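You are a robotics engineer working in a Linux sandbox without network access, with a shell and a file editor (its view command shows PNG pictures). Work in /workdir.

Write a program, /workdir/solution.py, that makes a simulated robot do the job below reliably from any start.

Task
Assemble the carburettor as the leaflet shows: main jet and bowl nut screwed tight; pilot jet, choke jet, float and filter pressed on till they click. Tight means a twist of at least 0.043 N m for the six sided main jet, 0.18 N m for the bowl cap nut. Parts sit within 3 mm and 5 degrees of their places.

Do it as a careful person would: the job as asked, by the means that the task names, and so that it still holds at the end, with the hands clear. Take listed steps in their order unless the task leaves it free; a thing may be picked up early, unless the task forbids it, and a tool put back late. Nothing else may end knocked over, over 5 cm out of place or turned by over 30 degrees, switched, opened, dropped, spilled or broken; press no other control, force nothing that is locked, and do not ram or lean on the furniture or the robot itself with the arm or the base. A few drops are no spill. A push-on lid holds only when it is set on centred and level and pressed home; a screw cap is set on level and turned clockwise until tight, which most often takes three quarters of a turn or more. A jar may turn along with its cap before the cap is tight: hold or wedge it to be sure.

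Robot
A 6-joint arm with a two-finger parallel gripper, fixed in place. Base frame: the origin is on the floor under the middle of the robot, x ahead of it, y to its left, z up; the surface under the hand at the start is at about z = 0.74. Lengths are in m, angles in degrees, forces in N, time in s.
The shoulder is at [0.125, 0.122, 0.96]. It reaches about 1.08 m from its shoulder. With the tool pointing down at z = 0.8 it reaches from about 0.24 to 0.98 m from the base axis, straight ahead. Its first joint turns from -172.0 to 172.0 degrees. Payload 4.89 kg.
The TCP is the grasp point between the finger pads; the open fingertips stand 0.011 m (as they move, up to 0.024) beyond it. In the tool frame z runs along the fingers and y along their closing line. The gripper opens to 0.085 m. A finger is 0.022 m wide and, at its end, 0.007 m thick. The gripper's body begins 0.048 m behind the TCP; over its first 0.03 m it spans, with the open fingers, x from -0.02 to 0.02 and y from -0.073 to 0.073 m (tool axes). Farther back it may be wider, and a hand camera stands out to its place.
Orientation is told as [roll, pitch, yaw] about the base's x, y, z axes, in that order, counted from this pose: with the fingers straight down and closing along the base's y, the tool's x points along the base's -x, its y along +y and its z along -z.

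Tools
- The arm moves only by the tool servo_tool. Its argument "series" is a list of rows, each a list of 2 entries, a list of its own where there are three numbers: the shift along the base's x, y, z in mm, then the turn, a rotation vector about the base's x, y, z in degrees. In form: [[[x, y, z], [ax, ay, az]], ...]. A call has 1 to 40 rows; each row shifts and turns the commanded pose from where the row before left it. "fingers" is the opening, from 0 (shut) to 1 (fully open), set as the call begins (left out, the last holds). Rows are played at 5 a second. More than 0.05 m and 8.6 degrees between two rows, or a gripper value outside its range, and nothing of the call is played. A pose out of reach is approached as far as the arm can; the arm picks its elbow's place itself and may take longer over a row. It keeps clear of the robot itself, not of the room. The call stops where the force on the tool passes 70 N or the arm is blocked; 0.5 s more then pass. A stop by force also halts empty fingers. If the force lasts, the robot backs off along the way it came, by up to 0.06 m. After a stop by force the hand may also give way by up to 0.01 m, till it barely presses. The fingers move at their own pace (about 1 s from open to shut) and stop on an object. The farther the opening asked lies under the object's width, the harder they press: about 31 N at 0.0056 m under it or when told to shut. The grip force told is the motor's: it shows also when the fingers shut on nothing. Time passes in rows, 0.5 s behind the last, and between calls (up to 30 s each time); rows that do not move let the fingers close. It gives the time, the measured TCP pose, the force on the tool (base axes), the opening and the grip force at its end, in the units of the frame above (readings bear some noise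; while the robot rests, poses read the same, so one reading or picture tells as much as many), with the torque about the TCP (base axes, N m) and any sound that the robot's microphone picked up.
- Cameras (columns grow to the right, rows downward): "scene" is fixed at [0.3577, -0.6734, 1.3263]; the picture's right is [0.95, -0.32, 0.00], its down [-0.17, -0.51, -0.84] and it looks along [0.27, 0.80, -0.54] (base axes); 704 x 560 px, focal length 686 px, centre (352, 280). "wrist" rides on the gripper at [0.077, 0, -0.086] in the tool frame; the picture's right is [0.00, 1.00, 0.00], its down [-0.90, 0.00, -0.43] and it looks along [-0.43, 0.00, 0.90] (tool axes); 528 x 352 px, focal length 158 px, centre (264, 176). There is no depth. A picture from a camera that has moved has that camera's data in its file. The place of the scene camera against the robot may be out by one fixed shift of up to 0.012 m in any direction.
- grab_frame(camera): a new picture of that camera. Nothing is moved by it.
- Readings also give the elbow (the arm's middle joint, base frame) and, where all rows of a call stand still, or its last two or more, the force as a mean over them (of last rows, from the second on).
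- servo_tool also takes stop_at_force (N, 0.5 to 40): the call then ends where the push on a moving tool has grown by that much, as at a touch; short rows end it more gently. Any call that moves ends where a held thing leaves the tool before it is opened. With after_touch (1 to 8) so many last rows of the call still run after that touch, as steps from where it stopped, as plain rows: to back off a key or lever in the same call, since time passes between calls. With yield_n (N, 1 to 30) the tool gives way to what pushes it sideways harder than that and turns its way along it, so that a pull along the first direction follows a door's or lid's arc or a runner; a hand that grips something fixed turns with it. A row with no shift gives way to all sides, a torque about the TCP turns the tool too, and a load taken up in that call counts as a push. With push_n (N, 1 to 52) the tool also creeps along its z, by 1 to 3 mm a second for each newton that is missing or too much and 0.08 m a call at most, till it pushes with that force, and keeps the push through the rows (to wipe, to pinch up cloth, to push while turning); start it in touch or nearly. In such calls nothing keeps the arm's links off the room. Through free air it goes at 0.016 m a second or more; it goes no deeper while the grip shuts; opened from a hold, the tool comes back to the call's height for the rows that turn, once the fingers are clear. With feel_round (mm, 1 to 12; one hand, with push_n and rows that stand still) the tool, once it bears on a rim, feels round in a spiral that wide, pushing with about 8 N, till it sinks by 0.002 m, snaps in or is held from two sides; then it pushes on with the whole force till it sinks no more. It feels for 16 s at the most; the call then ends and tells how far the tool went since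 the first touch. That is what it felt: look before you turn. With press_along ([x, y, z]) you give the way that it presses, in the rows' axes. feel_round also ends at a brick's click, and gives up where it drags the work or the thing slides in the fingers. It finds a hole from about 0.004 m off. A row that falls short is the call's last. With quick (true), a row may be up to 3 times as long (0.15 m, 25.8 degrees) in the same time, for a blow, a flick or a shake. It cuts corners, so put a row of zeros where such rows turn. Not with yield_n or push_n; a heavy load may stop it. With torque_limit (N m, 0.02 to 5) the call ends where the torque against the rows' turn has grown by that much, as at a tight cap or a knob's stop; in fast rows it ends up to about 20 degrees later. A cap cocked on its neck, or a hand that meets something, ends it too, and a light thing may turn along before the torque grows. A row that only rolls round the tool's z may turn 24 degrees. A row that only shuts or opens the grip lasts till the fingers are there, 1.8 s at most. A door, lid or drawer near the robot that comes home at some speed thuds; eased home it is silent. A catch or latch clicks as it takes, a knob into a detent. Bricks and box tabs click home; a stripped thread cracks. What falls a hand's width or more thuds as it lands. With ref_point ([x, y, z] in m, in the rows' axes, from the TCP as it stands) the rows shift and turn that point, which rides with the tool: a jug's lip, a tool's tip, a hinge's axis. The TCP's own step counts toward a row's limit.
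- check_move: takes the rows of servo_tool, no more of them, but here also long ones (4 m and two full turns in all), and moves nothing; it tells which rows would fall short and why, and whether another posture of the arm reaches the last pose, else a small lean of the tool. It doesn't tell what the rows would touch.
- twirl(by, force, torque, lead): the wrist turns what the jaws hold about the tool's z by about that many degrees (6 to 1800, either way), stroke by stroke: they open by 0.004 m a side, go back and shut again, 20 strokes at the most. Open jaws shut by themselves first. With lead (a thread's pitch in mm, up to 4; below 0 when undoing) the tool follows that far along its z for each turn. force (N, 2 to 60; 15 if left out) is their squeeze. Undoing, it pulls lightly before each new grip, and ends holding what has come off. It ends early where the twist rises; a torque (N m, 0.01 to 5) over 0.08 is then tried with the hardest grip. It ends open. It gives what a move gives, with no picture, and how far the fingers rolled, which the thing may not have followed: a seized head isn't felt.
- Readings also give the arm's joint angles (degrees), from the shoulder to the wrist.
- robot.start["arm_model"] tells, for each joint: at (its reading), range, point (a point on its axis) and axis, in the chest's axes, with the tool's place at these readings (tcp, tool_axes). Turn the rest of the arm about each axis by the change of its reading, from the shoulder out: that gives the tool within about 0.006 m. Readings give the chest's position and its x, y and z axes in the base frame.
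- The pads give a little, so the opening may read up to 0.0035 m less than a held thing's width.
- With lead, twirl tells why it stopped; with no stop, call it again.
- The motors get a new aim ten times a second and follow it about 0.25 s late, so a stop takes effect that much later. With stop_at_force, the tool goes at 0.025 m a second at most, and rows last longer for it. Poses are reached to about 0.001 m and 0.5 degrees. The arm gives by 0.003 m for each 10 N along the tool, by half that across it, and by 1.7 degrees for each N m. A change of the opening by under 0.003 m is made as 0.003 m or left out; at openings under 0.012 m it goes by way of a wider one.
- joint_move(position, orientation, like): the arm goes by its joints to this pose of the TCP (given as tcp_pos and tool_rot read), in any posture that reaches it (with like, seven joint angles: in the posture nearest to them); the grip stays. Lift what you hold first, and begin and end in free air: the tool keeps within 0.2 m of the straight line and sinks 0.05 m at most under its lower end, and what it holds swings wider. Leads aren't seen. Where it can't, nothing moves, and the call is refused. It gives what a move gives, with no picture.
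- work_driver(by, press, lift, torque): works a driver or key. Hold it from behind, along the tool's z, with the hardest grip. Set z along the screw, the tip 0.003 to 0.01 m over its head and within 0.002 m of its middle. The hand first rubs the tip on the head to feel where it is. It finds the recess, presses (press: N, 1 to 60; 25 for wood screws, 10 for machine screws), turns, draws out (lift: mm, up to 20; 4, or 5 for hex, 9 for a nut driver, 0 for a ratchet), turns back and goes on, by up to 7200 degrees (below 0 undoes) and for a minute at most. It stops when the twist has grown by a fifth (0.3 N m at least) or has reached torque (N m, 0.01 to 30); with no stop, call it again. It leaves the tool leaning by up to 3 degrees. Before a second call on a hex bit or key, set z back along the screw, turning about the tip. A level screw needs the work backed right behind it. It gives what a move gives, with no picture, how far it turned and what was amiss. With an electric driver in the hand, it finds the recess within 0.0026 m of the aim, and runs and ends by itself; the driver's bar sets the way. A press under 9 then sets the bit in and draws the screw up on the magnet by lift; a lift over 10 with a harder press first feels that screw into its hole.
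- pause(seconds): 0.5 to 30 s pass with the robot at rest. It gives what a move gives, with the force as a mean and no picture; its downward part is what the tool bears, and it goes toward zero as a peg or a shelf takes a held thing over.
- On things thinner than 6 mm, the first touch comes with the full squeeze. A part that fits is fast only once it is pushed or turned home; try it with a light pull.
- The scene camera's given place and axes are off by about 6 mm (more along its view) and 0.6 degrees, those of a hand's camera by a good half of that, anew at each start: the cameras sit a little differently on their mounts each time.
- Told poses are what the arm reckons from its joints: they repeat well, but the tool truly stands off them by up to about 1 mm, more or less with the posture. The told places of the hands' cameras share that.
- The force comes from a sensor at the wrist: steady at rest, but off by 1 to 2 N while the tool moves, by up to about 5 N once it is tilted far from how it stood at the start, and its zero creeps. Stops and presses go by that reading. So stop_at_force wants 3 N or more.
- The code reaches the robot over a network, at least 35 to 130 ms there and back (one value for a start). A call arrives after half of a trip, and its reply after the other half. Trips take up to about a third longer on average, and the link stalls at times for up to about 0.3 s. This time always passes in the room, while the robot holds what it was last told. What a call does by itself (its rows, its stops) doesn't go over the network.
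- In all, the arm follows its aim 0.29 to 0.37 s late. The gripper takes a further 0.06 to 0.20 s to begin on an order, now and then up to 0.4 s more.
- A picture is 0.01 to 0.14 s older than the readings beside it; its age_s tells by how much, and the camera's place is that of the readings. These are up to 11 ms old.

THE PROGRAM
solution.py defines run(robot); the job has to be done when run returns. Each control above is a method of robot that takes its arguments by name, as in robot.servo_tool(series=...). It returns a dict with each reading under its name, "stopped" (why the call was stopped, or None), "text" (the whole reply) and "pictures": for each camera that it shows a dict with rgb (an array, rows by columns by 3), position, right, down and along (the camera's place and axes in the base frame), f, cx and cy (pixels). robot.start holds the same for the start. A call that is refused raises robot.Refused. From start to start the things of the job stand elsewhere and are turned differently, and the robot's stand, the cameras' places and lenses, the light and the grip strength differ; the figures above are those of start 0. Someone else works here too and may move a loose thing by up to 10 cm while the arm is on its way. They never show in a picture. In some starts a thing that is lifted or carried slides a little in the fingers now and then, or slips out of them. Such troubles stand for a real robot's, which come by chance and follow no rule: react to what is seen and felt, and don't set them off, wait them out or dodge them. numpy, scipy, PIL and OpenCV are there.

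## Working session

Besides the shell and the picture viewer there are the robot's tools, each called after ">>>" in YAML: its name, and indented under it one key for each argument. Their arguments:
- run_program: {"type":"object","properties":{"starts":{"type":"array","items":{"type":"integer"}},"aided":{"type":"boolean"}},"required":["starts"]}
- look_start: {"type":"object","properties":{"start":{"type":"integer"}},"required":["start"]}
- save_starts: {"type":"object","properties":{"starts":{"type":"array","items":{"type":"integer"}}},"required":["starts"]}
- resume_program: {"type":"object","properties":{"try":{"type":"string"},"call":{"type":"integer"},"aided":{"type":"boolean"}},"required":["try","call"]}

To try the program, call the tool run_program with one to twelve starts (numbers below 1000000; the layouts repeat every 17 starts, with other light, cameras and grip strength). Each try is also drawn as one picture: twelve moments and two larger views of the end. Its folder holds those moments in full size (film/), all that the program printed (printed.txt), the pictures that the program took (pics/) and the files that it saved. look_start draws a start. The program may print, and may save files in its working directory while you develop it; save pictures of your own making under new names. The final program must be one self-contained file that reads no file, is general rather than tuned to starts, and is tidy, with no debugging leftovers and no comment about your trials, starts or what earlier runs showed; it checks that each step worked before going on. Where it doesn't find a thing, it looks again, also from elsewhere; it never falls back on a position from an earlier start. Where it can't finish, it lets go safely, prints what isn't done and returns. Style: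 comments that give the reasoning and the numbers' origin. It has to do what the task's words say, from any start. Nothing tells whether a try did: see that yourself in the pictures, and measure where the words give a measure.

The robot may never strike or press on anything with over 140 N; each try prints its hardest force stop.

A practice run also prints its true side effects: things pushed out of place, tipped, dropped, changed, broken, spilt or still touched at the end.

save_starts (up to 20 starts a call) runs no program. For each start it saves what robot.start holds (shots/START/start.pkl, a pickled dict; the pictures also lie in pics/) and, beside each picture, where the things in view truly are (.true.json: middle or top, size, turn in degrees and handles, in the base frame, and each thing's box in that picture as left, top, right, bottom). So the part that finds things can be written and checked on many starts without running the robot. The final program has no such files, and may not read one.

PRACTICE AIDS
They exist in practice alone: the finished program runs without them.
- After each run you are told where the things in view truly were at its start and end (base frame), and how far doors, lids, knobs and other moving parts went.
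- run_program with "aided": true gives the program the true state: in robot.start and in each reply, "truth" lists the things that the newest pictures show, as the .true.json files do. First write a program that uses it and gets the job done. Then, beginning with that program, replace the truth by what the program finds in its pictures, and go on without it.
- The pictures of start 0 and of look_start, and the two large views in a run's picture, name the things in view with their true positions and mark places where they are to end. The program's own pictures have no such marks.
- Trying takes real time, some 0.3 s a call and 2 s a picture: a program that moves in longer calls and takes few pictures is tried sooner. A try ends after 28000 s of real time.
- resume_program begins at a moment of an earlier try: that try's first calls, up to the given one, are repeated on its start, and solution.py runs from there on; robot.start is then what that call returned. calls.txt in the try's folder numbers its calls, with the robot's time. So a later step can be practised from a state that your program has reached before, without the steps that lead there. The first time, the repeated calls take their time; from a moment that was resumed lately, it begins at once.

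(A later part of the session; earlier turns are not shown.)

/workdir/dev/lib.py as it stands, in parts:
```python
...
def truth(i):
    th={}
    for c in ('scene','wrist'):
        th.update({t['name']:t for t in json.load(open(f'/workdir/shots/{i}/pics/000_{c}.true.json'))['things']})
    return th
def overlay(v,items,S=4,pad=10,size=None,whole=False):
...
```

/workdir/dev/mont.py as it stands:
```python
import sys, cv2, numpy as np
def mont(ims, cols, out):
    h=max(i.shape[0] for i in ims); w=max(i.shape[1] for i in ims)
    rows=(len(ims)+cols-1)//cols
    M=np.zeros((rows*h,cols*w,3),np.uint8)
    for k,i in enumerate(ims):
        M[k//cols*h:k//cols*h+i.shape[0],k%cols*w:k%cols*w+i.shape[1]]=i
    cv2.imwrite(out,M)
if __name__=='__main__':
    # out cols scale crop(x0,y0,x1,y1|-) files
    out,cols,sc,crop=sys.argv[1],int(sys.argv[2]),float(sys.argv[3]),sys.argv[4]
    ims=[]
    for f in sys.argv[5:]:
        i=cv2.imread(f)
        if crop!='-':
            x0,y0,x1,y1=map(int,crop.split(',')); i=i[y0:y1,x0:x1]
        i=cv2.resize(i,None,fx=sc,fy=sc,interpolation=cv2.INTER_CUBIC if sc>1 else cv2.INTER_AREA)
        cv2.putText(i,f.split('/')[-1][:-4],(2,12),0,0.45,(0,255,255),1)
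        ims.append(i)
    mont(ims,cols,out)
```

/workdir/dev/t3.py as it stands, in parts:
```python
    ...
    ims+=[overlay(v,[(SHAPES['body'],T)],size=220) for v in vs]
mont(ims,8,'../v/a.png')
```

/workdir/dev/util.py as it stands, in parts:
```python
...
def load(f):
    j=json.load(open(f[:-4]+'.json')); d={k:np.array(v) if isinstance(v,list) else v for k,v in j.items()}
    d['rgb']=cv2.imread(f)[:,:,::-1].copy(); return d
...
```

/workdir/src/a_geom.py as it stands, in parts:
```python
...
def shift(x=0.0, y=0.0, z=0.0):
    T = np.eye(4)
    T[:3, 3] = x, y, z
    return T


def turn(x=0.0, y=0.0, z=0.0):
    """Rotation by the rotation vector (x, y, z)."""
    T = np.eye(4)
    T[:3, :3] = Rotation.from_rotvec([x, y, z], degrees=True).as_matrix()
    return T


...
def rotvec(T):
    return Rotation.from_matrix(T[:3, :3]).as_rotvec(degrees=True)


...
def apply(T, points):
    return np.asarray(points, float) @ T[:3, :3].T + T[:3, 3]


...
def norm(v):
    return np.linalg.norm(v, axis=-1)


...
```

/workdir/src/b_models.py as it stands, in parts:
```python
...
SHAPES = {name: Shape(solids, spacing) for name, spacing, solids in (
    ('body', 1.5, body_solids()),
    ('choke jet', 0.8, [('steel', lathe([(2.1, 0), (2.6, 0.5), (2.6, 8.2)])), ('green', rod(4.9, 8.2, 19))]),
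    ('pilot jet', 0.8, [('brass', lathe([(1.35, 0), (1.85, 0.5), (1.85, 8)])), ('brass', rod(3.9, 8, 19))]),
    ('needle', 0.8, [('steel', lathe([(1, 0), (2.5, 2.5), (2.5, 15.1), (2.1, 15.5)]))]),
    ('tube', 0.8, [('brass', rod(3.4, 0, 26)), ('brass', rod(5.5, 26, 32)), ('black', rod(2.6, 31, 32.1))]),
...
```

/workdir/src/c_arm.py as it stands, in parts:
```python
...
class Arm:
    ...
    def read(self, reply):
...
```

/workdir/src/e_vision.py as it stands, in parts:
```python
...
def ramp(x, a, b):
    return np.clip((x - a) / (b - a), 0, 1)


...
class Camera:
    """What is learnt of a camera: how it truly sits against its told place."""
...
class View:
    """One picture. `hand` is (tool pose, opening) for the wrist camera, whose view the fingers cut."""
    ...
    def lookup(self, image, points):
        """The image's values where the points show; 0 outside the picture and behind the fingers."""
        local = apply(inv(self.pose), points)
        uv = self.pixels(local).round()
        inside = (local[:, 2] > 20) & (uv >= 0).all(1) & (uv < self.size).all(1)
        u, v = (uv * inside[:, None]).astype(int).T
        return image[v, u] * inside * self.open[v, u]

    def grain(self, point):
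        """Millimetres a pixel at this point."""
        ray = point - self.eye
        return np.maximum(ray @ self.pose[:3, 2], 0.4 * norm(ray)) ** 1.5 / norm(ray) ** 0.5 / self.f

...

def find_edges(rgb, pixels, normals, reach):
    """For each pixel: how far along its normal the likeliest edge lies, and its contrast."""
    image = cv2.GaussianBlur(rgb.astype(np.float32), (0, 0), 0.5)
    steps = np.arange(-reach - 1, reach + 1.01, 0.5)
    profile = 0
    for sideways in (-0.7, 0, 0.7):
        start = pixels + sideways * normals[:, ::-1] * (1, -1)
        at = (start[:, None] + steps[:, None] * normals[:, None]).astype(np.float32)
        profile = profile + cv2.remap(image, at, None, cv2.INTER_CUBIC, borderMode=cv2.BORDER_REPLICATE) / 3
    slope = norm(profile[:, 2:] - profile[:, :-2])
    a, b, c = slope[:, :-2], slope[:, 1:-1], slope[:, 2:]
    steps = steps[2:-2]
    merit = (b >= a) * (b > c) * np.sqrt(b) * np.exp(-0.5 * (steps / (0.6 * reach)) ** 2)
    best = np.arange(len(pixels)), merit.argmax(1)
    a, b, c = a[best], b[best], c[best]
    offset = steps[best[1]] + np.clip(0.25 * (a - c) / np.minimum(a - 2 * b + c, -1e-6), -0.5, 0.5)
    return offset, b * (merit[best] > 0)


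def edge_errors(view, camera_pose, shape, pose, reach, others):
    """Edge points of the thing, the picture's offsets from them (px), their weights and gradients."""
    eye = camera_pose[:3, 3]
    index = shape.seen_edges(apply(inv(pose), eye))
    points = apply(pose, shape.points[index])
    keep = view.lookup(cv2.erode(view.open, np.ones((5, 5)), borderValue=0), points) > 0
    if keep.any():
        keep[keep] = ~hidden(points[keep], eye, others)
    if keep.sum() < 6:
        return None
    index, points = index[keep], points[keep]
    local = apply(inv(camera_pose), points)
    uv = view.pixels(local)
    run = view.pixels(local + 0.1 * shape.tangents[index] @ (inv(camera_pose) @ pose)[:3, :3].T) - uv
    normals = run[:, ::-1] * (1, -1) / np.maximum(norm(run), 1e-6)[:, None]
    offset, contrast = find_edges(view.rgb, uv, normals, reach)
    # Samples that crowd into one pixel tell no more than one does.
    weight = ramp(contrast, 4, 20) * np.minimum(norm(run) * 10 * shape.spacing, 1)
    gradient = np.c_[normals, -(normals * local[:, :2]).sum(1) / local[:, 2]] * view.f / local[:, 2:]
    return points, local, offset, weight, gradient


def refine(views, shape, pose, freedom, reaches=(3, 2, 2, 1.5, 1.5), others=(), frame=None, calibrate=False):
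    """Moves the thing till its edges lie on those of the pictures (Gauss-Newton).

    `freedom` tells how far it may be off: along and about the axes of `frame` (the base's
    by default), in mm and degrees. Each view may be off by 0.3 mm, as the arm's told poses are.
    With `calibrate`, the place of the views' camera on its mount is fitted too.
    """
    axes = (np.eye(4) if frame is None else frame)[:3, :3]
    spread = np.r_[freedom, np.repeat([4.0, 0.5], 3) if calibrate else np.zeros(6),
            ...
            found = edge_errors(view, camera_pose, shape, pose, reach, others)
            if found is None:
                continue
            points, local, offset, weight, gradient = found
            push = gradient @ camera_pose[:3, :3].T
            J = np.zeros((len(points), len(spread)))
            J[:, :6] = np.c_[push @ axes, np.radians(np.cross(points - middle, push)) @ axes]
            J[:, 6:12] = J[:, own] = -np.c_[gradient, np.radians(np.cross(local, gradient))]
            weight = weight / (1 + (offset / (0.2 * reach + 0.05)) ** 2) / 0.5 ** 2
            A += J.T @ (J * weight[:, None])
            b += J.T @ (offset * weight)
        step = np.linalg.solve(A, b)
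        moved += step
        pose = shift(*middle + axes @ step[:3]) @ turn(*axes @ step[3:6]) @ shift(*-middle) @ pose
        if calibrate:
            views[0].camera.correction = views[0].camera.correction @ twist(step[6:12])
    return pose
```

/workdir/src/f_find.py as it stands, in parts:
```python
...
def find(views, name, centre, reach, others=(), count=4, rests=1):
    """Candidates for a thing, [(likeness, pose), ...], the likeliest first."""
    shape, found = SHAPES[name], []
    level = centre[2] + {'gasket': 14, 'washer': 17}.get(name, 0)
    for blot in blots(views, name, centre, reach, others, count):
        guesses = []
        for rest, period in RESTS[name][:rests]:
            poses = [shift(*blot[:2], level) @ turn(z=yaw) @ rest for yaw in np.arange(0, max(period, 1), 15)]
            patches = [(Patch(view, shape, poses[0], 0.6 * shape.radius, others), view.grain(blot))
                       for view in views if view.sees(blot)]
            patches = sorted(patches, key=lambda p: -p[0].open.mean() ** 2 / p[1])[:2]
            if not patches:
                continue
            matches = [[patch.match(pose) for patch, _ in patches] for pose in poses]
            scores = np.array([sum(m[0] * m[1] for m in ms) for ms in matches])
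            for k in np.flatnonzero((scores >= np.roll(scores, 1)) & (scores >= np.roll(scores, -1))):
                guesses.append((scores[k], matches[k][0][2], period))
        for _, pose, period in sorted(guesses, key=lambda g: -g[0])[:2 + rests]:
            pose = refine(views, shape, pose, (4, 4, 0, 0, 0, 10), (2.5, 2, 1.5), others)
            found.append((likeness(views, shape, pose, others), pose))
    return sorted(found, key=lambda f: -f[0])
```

```bash
cd /workdir/dev && cat >> lib.py <<'E'
NAMES={'float needle':'needle','emulsion tube':'tube','bowl gasket':'gasket','drilled float bowl':'bowl','fibre washer':'washer','six sided main jet':'main jet','twin float':'float','bowl cap nut':'nut','fuel filter':'filter','carburettor leaflet':'leaflet','slotted block':'fuse block'}
def survey(i):
    d=pickle.load(open(glob.glob(f'/workdir/runs/02[678]_start{i}/survey.pkl')[0],'rb'))
    cam,sc=Camera(),Camera(); V={}
    for tag,p,h in d['log']: V.setdefault(tag,[]).append(View(p,sc if tag=='scene' else cam,h))
    th=truth(i)
    for tr in d.get('truth',[]):
        for t in (tr['things'] if isinstance(tr,dict) else tr or []): th[t['name']]=t
    return V,d['B'],{NAMES.get(k,k):t for k,t in th.items()}
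E
cat > t5.py <<'E'
from lib import *
ims=[]; out={}
for i in range(17):
    V,B,th=survey(i); t=time.time(); sh=SHAPES['body']; cal=V['cal']; B0=B
    B=refine(cal,sh,B,(4,4,1,0,0,2),(6,5,4,3,3,2,2),calibrate=True); c1=cal[0].camera.correction
    B=refine(cal,sh,B,(2,2,2,.3,.3,1),(2,1.5,1.5,1.2,1.2),calibrate=True); c=cal[0].camera.correction
    res=[]
    for v in cal:
        p,l,o,w,g=edge_errors(v,v.pose,sh,B,1.5,()); res.append(np.sum(w*(np.abs(o)<.5))/w.sum())
    ind=np.array([(refine([v],sh,B,(1,1,0,0,0,0),(1.5,1.2,1.2))-B)[:2,3] for v in cal])
    print(i,'%.1fs'%(time.time()-t),B[:3,3],rotvec(B),(B-B0)[:2,3],'cam',c[:3,3],rotvec(c),'inl',np.round(np.min(res),2),np.round(np.mean(res),2),'ind',np.abs(ind).max(0),len(th))
    out[i]=(B,c); ims.append(overlay(cal[i%6],[(sh,B)],size=290))
pickle.dump(out,open('cal.pkl','wb'))
mont(ims,6,'../v/a.png')
E
python3 t5.py
```

```text
0 2.7s [700.19 -40.01 741.04] [-0.49  0.42  0.44] [-1.54 -3.85] cam [-1.36  1.38  1.54] [ 0.65 -0.45 -0.68] inl 0.47 0.62 ind [0.64 0.74] 19
1 2.4s [699.72  59.95 740.57] [-0.1  -0.37 -0.25] [ 4.86 -1.23] cam [-0.87  0.83 -1.52] [-0.22  0.12  0.46] inl 0.42 0.59 ind [0.88 0.44] 13
2 2.6s [750.68  59.21 740.43] [-0.13 -0.09  0.15] [-1.21 -2.12] cam [ 0.91 -0.92 -2.48] [-0.   -0.21  0.13] inl 0.69 0.75 ind [0.11 0.26] 11
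3 3.1s [699.99 -40.11 740.49] [-0.12  0.01  0.03] [-1.76  2.8 ] cam [-0.36  0.44  3.46] [ 0.45  0.12 -0.08] inl 0.73 0.78 ind [0.1  0.18] 14
4 2.6s [647.21  57.67 737.32] [ 0.16 -0.11  0.35] [ 2.02 -0.52] cam [ 0.43 -1.24  2.84] [-0.36 -0.   -0.09] inl 0.29 0.46 ind [0.26 0.58] 20
5 3.7s [649.72 -39.88 739.62] [-0.74 -0.51  0.49] [ 2.2  -3.73] cam [-1.45 -0.48  1.35] [-0.44 -0.29 -0.79] inl 0.48 0.6 ind [0.27 0.45] 19
6 3.3s [ 749.87 -140.13  740.57] [-0.12  0.04  0.27] [-1.02 -0.18] cam [ 0.98 -0.89  1.45] [ 0.1  -0.18  0.12] inl 0.63 0.74 ind [0.15 0.06] 19
7 2.9s [749.46 -90.22 740.55] [ 0.05 -0.17 -0.06] [2.  2.4] cam [ 2.76 -0.56  4.29] [-0.13 -0.    0.15] inl 0.45 0.6 ind [0.62 0.57] 19
8 2.9s [599.6  -38.57 740.92] [-0.38 -0.43 -0.05] [ 3.65 -0.97] cam [ 1.79  2.53 -1.59] [-0.31 -0.58 -0.07] inl 0.39 0.51 ind [0.52 0.46] 19
9 2.9s [701.25 -38.78 739.99] [-0.26  0.43  1.34] [-2.94 -0.35] cam [ 0.38 -1.34 -1.75] [ 0.23 -0.08 -1.08] inl 0.3 0.51 ind [0.5  0.66] 20
10 2.8s [651.03 -90.15 741.13] [-0.13 -0.19  0.22] [1.84 1.48] cam [ 0.38  3.34 -1.39] [-0.14  0.08 -0.21] inl 0.62 0.72 ind [0.36 0.62] 19
11 2.9s [748.86   9.46 739.51] [-0.12  0.16  0.02] [-1.15  1.16] cam [0.71 0.27 2.3 ] [0.43 0.01 0.07] inl 0.73 0.77 ind [0.27 0.09] 19
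12 3.6s [ 601.01 -139.65  740.86] [ 0.09 -0.18  0.04] [-1.25 -1.64] cam [-0.02  0.11  5.28] [ 0.56 -0.14 -0.03] inl 0.57 0.66 ind [0.29 0.3 ] 20
13 3.0s [ 537.14 -382.6   740.65] [ -0.17  -0.04 -44.86] [1.55 0.97] cam [1.91 1.61 2.77] [ 0.37  0.   -0.46] inl 0.64 0.74 ind [0.13 0.19] 19
14 3.4s [599.78 -90.38 739.99] [-0.17  0.04  0.36] [ 1.49 -2.29] cam [-0.28 -0.89  0.92] [-0.2  -0.29 -0.29] inl 0.62 0.69 ind [0.19 0.2 ] 19
15 3.0s [599.93   9.69 739.83] [0.03 0.08 0.03] [-0.03 -3.45] cam [-2.55  0.74  1.78] [ 0.25 -0.22  0.09] inl 0.71 0.78 ind [0.18 0.12] 19
16 2.8s [699.62 -39.88 739.91] [-0.14  0.02  0.17] [-1.39  1.06] cam [ 1.41 -0.83  3.89] [ 0.48 -0.04 -0.08] inl 0.69 0.74 ind [0.1  0.08] 20
```

View /workdir/v/a.png

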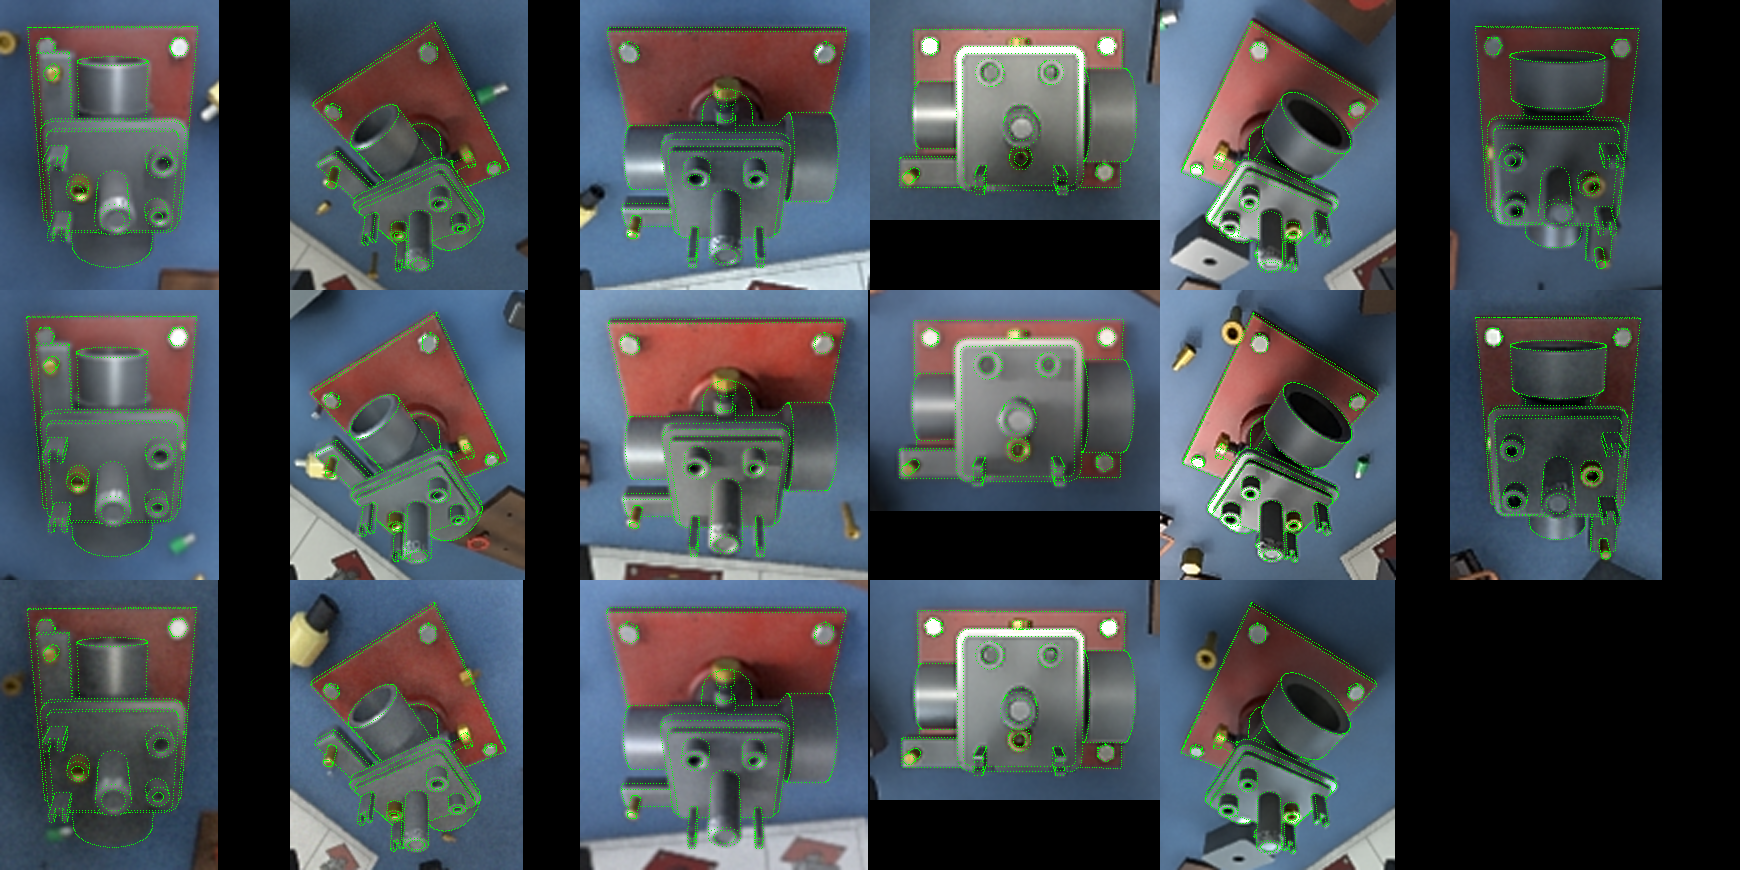

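```bash
cd /workdir && python3 - <<'E'
s=open('src/e_vision.py').read()
a=s.index('def find_edges'); b=s.index('def edge_errors')
s=s[:a]+'''def find_edges(rgb, pixels, normals, density, reach):
    """For each pixel: how far along its normal the picture's edge lies, and a weight for that.

    The whole outline is first slid, by up to `reach` pixels, to where it meets the most edges;
    each pixel then takes the edge nearest to there, which keeps it off neighbouring edges.
    """
    image = cv2.GaussianBlur(rgb.astype(np.float32), (0, 0), 0.5)
    steps = np.arange(-reach - 3, reach + 3.01, 0.5)
    profile = 0
    for sideways in (-0.7, 0, 0.7):
        start = pixels + sideways * normals[:, ::-1] * (1, -1)
        at = (start[:, None] + steps[:, None] * normals[:, None]).astype(np.float32)
        profile = profile + cv2.remap(image, at, None, cv2.INTER_CUBIC, borderMode=cv2.BORDER_REPLICATE) / 3
    slope = norm(profile[:, 2:] - profile[:, :-2])
    a, b, c = slope[:, :-2], slope[:, 1:-1], slope[:, 2:]
    steps, each = steps[2:-2], np.arange(len(pixels))
    slides = np.mgrid[-reach:reach + 0.1:0.5, -reach:reach + 0.1:0.5].reshape(2, -1).T
    slides = slides[norm(slides) <= reach]
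    met = np.sqrt(b)[each, np.round(2 * (slides @ normals.T - steps[0])).astype(int)] @ density
    common = normals @ slides[(met * (1 - 0.05 * (norm(slides) / max(reach, 1)) ** 2)).argmax()]
    width = 0.8 + 0.15 * reach
    merit = (b >= a) * (b > c) * np.sqrt(b) * np.exp(-0.5 * ((steps - common[:, None]) / width) ** 2)
    best = each, merit.argmax(1)
    a, b, c = a[best], b[best], c[best]
    offset = steps[best[1]] + np.clip(0.25 * (a - c) / np.minimum(a - 2 * b + c, -1e-6), -0.5, 0.5)
    return offset, density * ramp(b, 4, 20) * (merit[best] > 0.1) / (1 + ((offset - common) / (width - 0.45)) ** 2)


'''+s[b:]
s=s.replace('''    offset, contrast = find_edges(view.rgb, uv, normals, reach)
    # Samples that crowd into one pixel tell no more than one does.
    weight = ramp(contrast, 4, 20) * np.minimum(norm(run) * 10 * shape.spacing, 1)
''','''    # Samples that crowd into one pixel tell no more than one does.
    offset, weight = find_edges(view.rgb, uv, normals, np.minimum(norm(run) * 10 * shape.spacing, 1), reach)
''')
s=s.replace('''            weight = weight / (1 + (offset / (0.2 * reach + 0.05)) ** 2) / 0.5 ** 2
''','''            weight = weight / 0.5 ** 2
''').replace("reaches=(3, 2, 2, 1.5, 1.5)","reaches=(2, 1, 0, 0)")
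open('src/e_vision.py','w').write(s)
E
sed -i 's/(2.5, 2, 1.5), others/(2, 1, 0), others/' src/f_find.py
cd dev; sed -i 's/(6,5,4,3,3,2,2)/(10,6,3,2,1)/; s/(2,1.5,1.5,1.2,1.2)/(1,0,0,0)/; s/(1.5,1.2,1.2)/(1,0,0)/; s/edge_errors(v,v.pose,sh,B,1.5,()); res.append(np.sum(w\*(np.abs(o)<.5))\/w.sum())/edge_errors(v,v.pose,sh,B,0,()); res.append(np.mean(np.abs(o)<.5))/' t5.py; python3 t5.py
```

```text
0 2.2s [700.11 -40.01 740.61] [-0.19 -0.05  0.28] [-1.63 -3.85] cam [-3.49  0.41  1.68] [ 0.5  -0.04 -0.29] inl 0.65 0.72 ind [0.09 0.16] 19
1 2.2s [700.08  59.84 740.06] [-0.2   0.02 -0.04] [ 5.22 -1.35] cam [ 0.22  1.58 -0.45] [-0.02 -0.04  0.26] inl 0.65 0.72 ind [0.14 0.15] 13
2 2.3s [750.66  59.19 740.53] [-0.13 -0.09  0.13] [-1.23 -2.14] cam [ 0.92 -0.85 -2.54] [ 0.   -0.21  0.14] inl 0.69 0.73 ind [0.08 0.25] 11
3 2.3s [699.96 -40.04 740.44] [-0.09  0.02 -0.  ] [-1.79  2.87] cam [-0.34  0.33  3.5 ] [ 0.43  0.11 -0.05] inl 0.7 0.75 ind [0.14 0.27] 14
4 2.3s [651.04  60.38 740.46] [ 0.02 -0.09  0.2 ] [5.85 2.18] cam [4.61 2.58 1.15] [-0.33 -0.1  -0.06] inl 0.59 0.72 ind [0.25 0.12] 20
5 2.3s [649.81 -40.18 740.22] [-0.04  0.08  0.19] [ 2.29 -4.02] cam [-4.67  2.41  1.61] [ 0.13  0.27 -0.11] inl 0.65 0.7 ind [0.16 0.16] 19
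6 2.3s [ 749.88 -140.15  740.63] [-0.13  0.03  0.27] [-1.01 -0.2 ] cam [ 0.96 -0.89  1.41] [ 0.09 -0.18  0.12] inl 0.62 0.7 ind [0.17 0.1 ] 19
7 2.3s [749.99 -90.03 740.69] [-0.05  0.12  0.25] [2.53 2.59] cam [4.27 0.02 4.58] [-0.03 -0.19 -0.24] inl 0.67 0.75 ind [0.29 0.23] 19
8 2.2s [600.33 -39.65 740.49] [-0.03 -0.03  0.35] [ 4.38 -2.05] cam [-0.72  5.2  -0.18] [ 0.19 -0.13 -0.28] inl 0.59 0.7 ind [0.2  0.11] 19
9 3.0s [699.34 -40.67 740.41] [-0.15  0.03  0.39] [-4.85 -2.24] cam [-1.6  -4.08 -3.15] [ 0.06 -0.11 -0.14] inl 0.63 0.72 ind [0.24 0.24] 20
10 2.7s [650.97 -89.53 741.35] [-0.04 -0.1   0.34] [1.78 2.09] cam [ 0.28  4.14 -1.31] [ 0.01  0.18 -0.33] inl 0.68 0.75 ind [0.27 0.14] 19
11 2.9s [748.88   9.47 739.54] [-0.11  0.14  0.04] [-1.14  1.16] cam [0.72 0.28 2.26] [0.43 0.   0.07] inl 0.71 0.74 ind [0.26 0.16] 19
12 2.5s [ 601.   -139.7   740.82] [ 0.08 -0.18  0.02] [-1.26 -1.69] cam [0.03 0.05 5.3 ] [ 0.55 -0.16 -0.01] inl 0.55 0.61 ind [0.28 0.27] 20
13 3.1s [ 537.13 -382.58  740.73] [ -0.15  -0.03 -44.86] [1.54 0.99] cam [1.95 1.66 2.68] [ 0.38 -0.01 -0.44] inl 0.63 0.71 ind [0.1  0.17] 19
14 2.5s [599.79 -90.4  739.97] [-0.16  0.03  0.33] [ 1.51 -2.31] cam [-0.23 -0.91  0.94] [-0.21 -0.31 -0.26] inl 0.59 0.65 ind [0.26 0.17] 19
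15 2.7s [599.98   9.46 739.8 ] [-0.04  0.04  0.07] [ 0.02 -3.68] cam [-2.6   0.57  1.9 ] [ 0.21 -0.22  0.05] inl 0.7 0.76 ind [0.14 0.13] 19
16 2.8s [699.64 -39.89 740.01] [-0.14  0.01  0.18] [-1.37  1.06] cam [ 1.4  -0.76  3.81] [ 0.49 -0.03 -0.09] inl 0.66 0.71 ind [0.09 0.12] 20
```

```bash
cd /workdir/dev && cat >> lib.py <<'E'
def calibrated(i):
    V,B,th=survey(i); B,c=pickle.load(open('/workdir/dev/cal.pkl','rb'))[i]; V['cal'][0].camera.correction=c
    return V,B,th
def tpose(th,n):
    t=th[n]; c=np.array(t['centre'])*1000
    return shift(c[0],c[1],t['foot_top_z'][0]*1000)@turn(z=t['yaw'])
E
cat > t6.py <<'E'
from lib import *
ims=[]
for i in (2,15):
    V,B,th=calibrated(i); vs=V['low']+V['cal']+V['over']
    for n in ('jet block','ribbed board','peg block'):
        T=tpose(th,n); print(n,th[n]['size'])
        best=sorted([v for v in vs if v.lookup(v.open,apply(T,SHAPES[n].corners)).all()],key=lambda v:v.grain(T[:3,3]))[:2]
        ims+=[overlay(v,[(SHAPES[n],T)],size=260) for v in best]
mont(ims,6,'../v/a.png')
V,B,th=calibrated(15); print(th['leaflet'],th.get('fuse block'))
L=tpose(th,'leaflet')@turn(z=90)@shift(-96.5)
mont([overlay(v,[(SHAPES['leaflet'],L)],S=1.3,whole=True) for v in V['over']+V['scene'][:1]+[V['low'][7]]],2,'../v/b.png')
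E
python3 t6.py
```

```text
jet block [0.14, 0.1, 0.017]Traceback (most recent call last):
  File "/workdir/dev/t6.py", line 6, in <module>
    T=tpose(th,n); print(n,th[n]['size'])
  File "/workdir/dev/lib.py", line 47, in tpose
    t=th[n]; c=np.array(t['centre'])*1000
      ~~^^^
KeyError: 'ribbed board'
```

View /workdir/v/a.png

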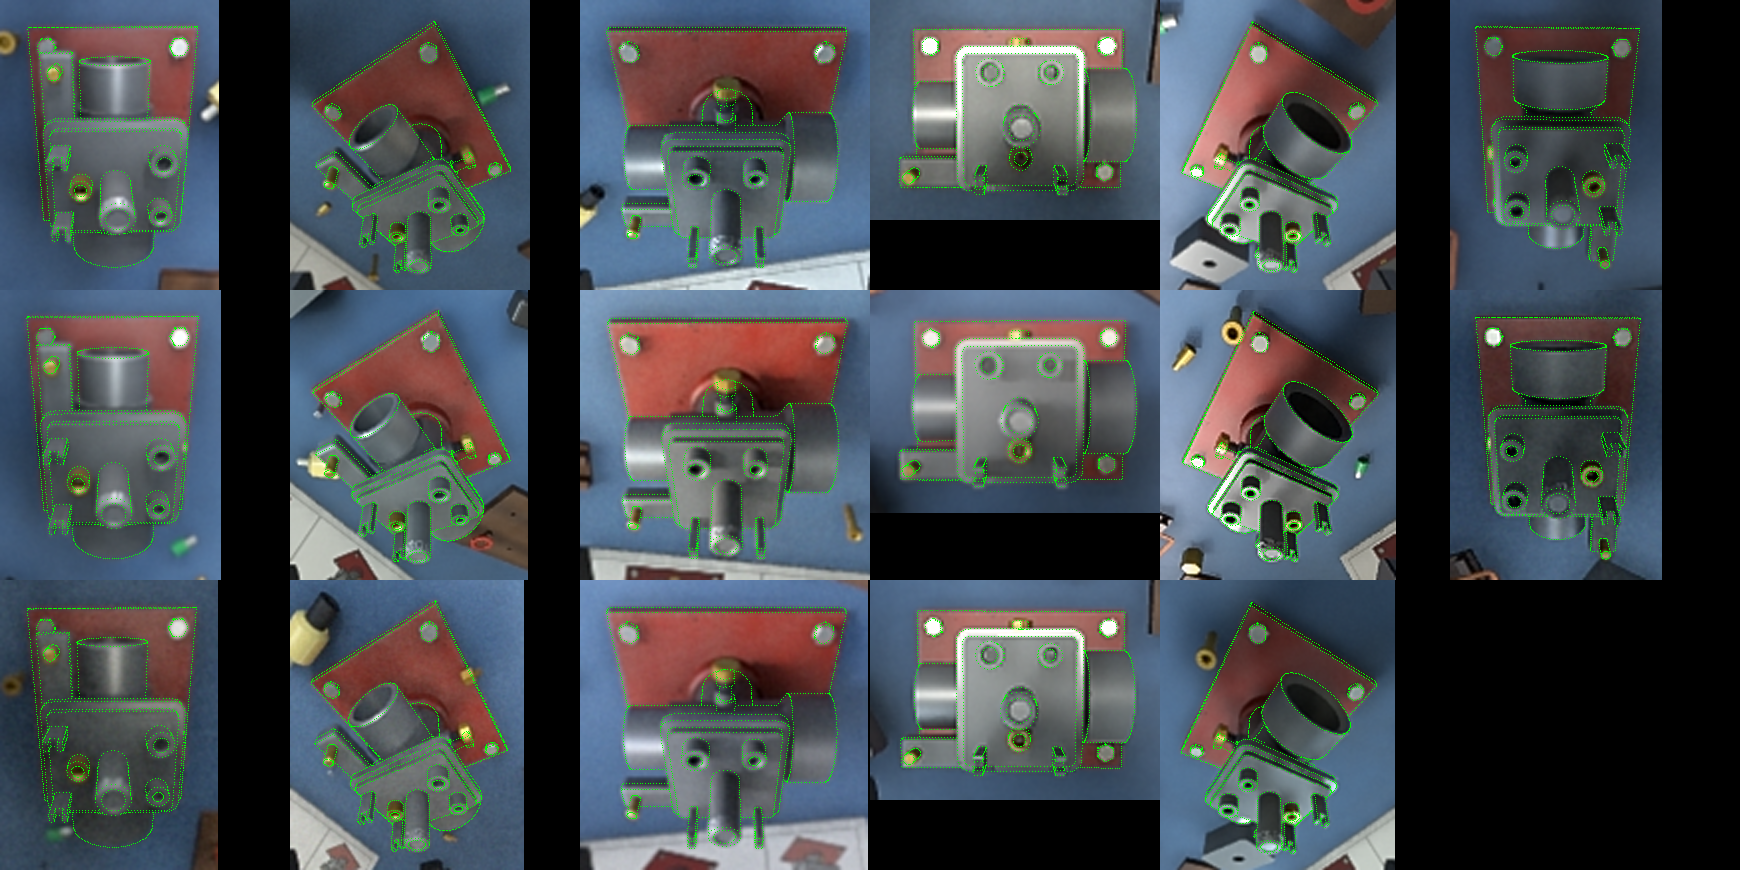

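View /workdir/v/b.png

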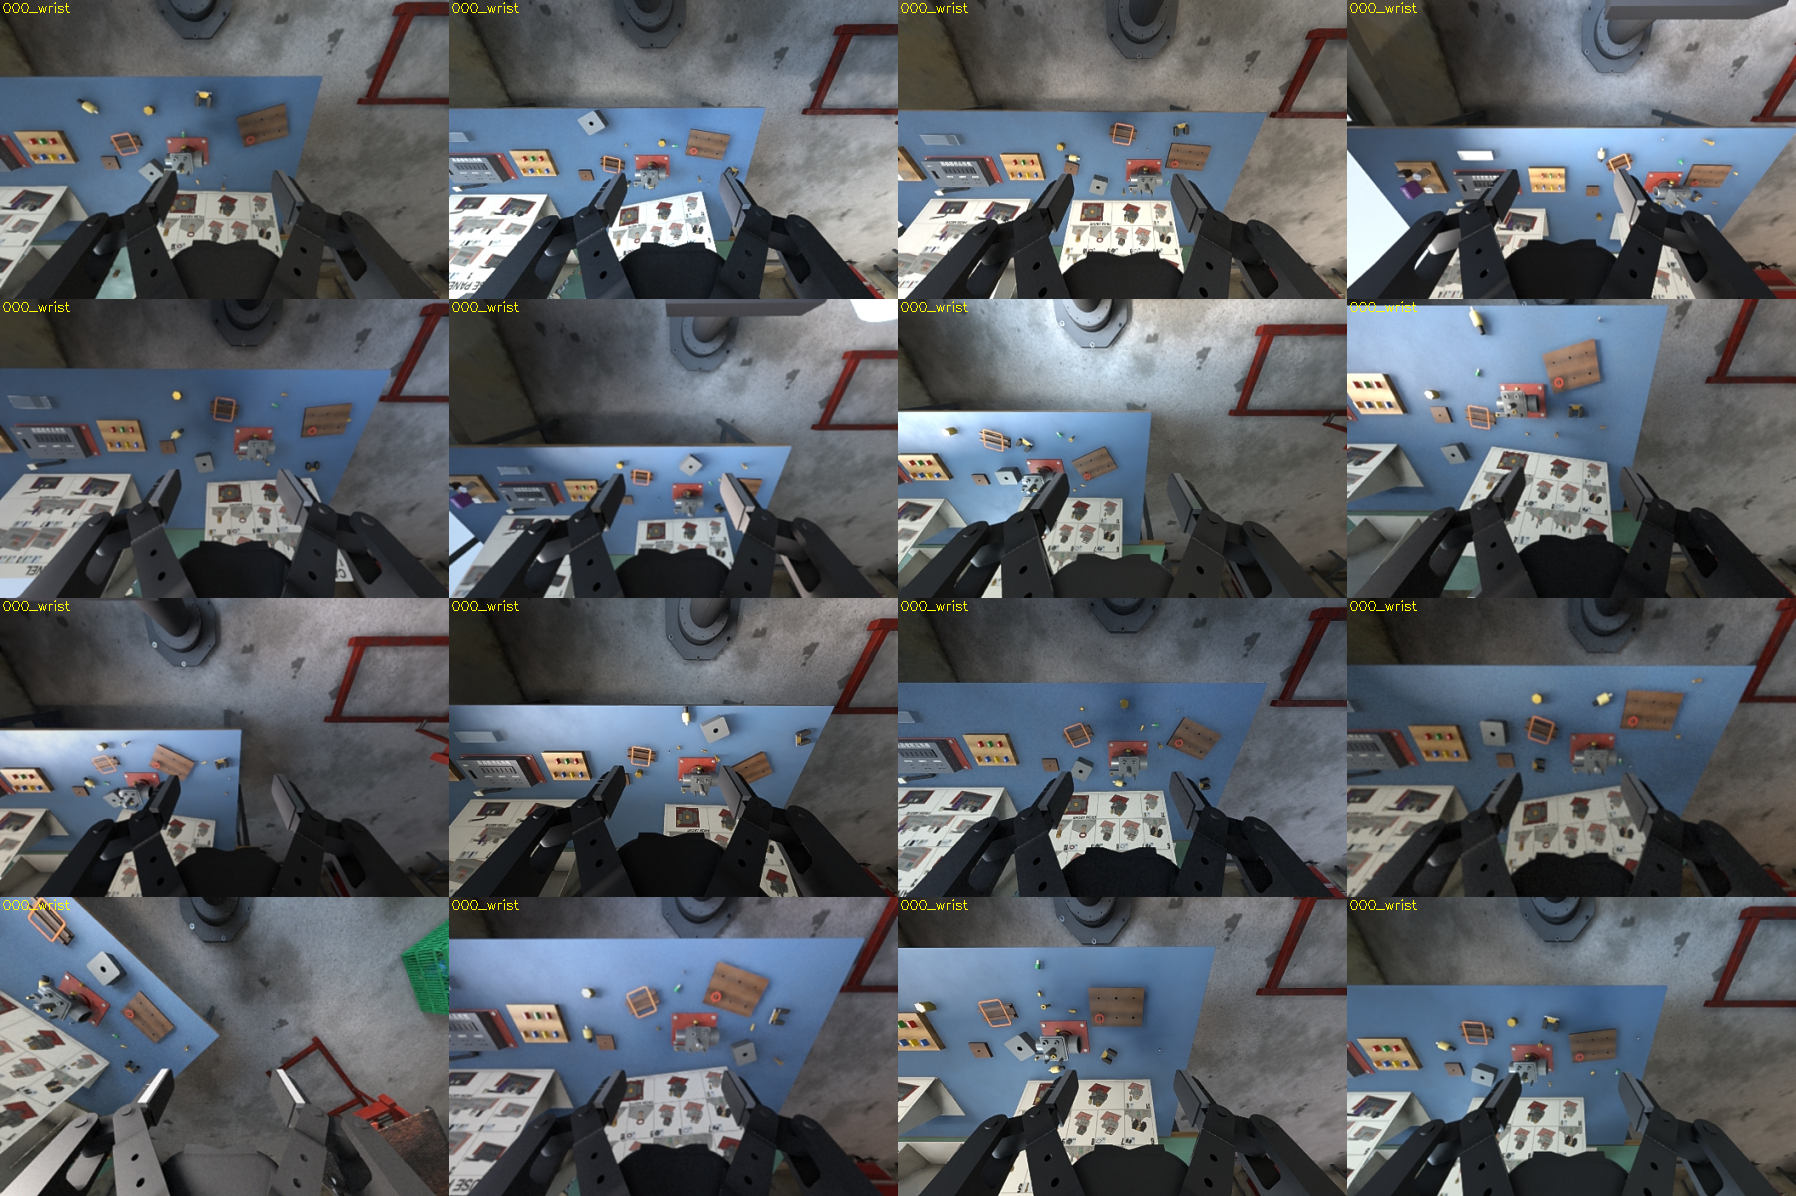

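```bash
cd /workdir/dev && sed -i 's/for i in (2,15)/for i in (11,15)/; s/S=1.3,whole=True/S=1.0,whole=True/' t6.py && python3 t6.py
```

```text
jet block [0.14, 0.1, 0.017]
ribbed board [0.09, 0.04, 0.014]
peg block [0.05, 0.05, 0.017]
jet block [0.14, 0.1, 0.017]
ribbed board [0.09, 0.04, 0.014]
peg block [0.05, 0.05, 0.017]
{'name': 'carburettor leaflet', 'centre': [0.852, 0.061, 0.873], 'size': [0.42, 0.193, 0.265], 'yaw': -89.0, 'tilt': 0, 'foot_top_z': [0.74, 1.005]} None
```

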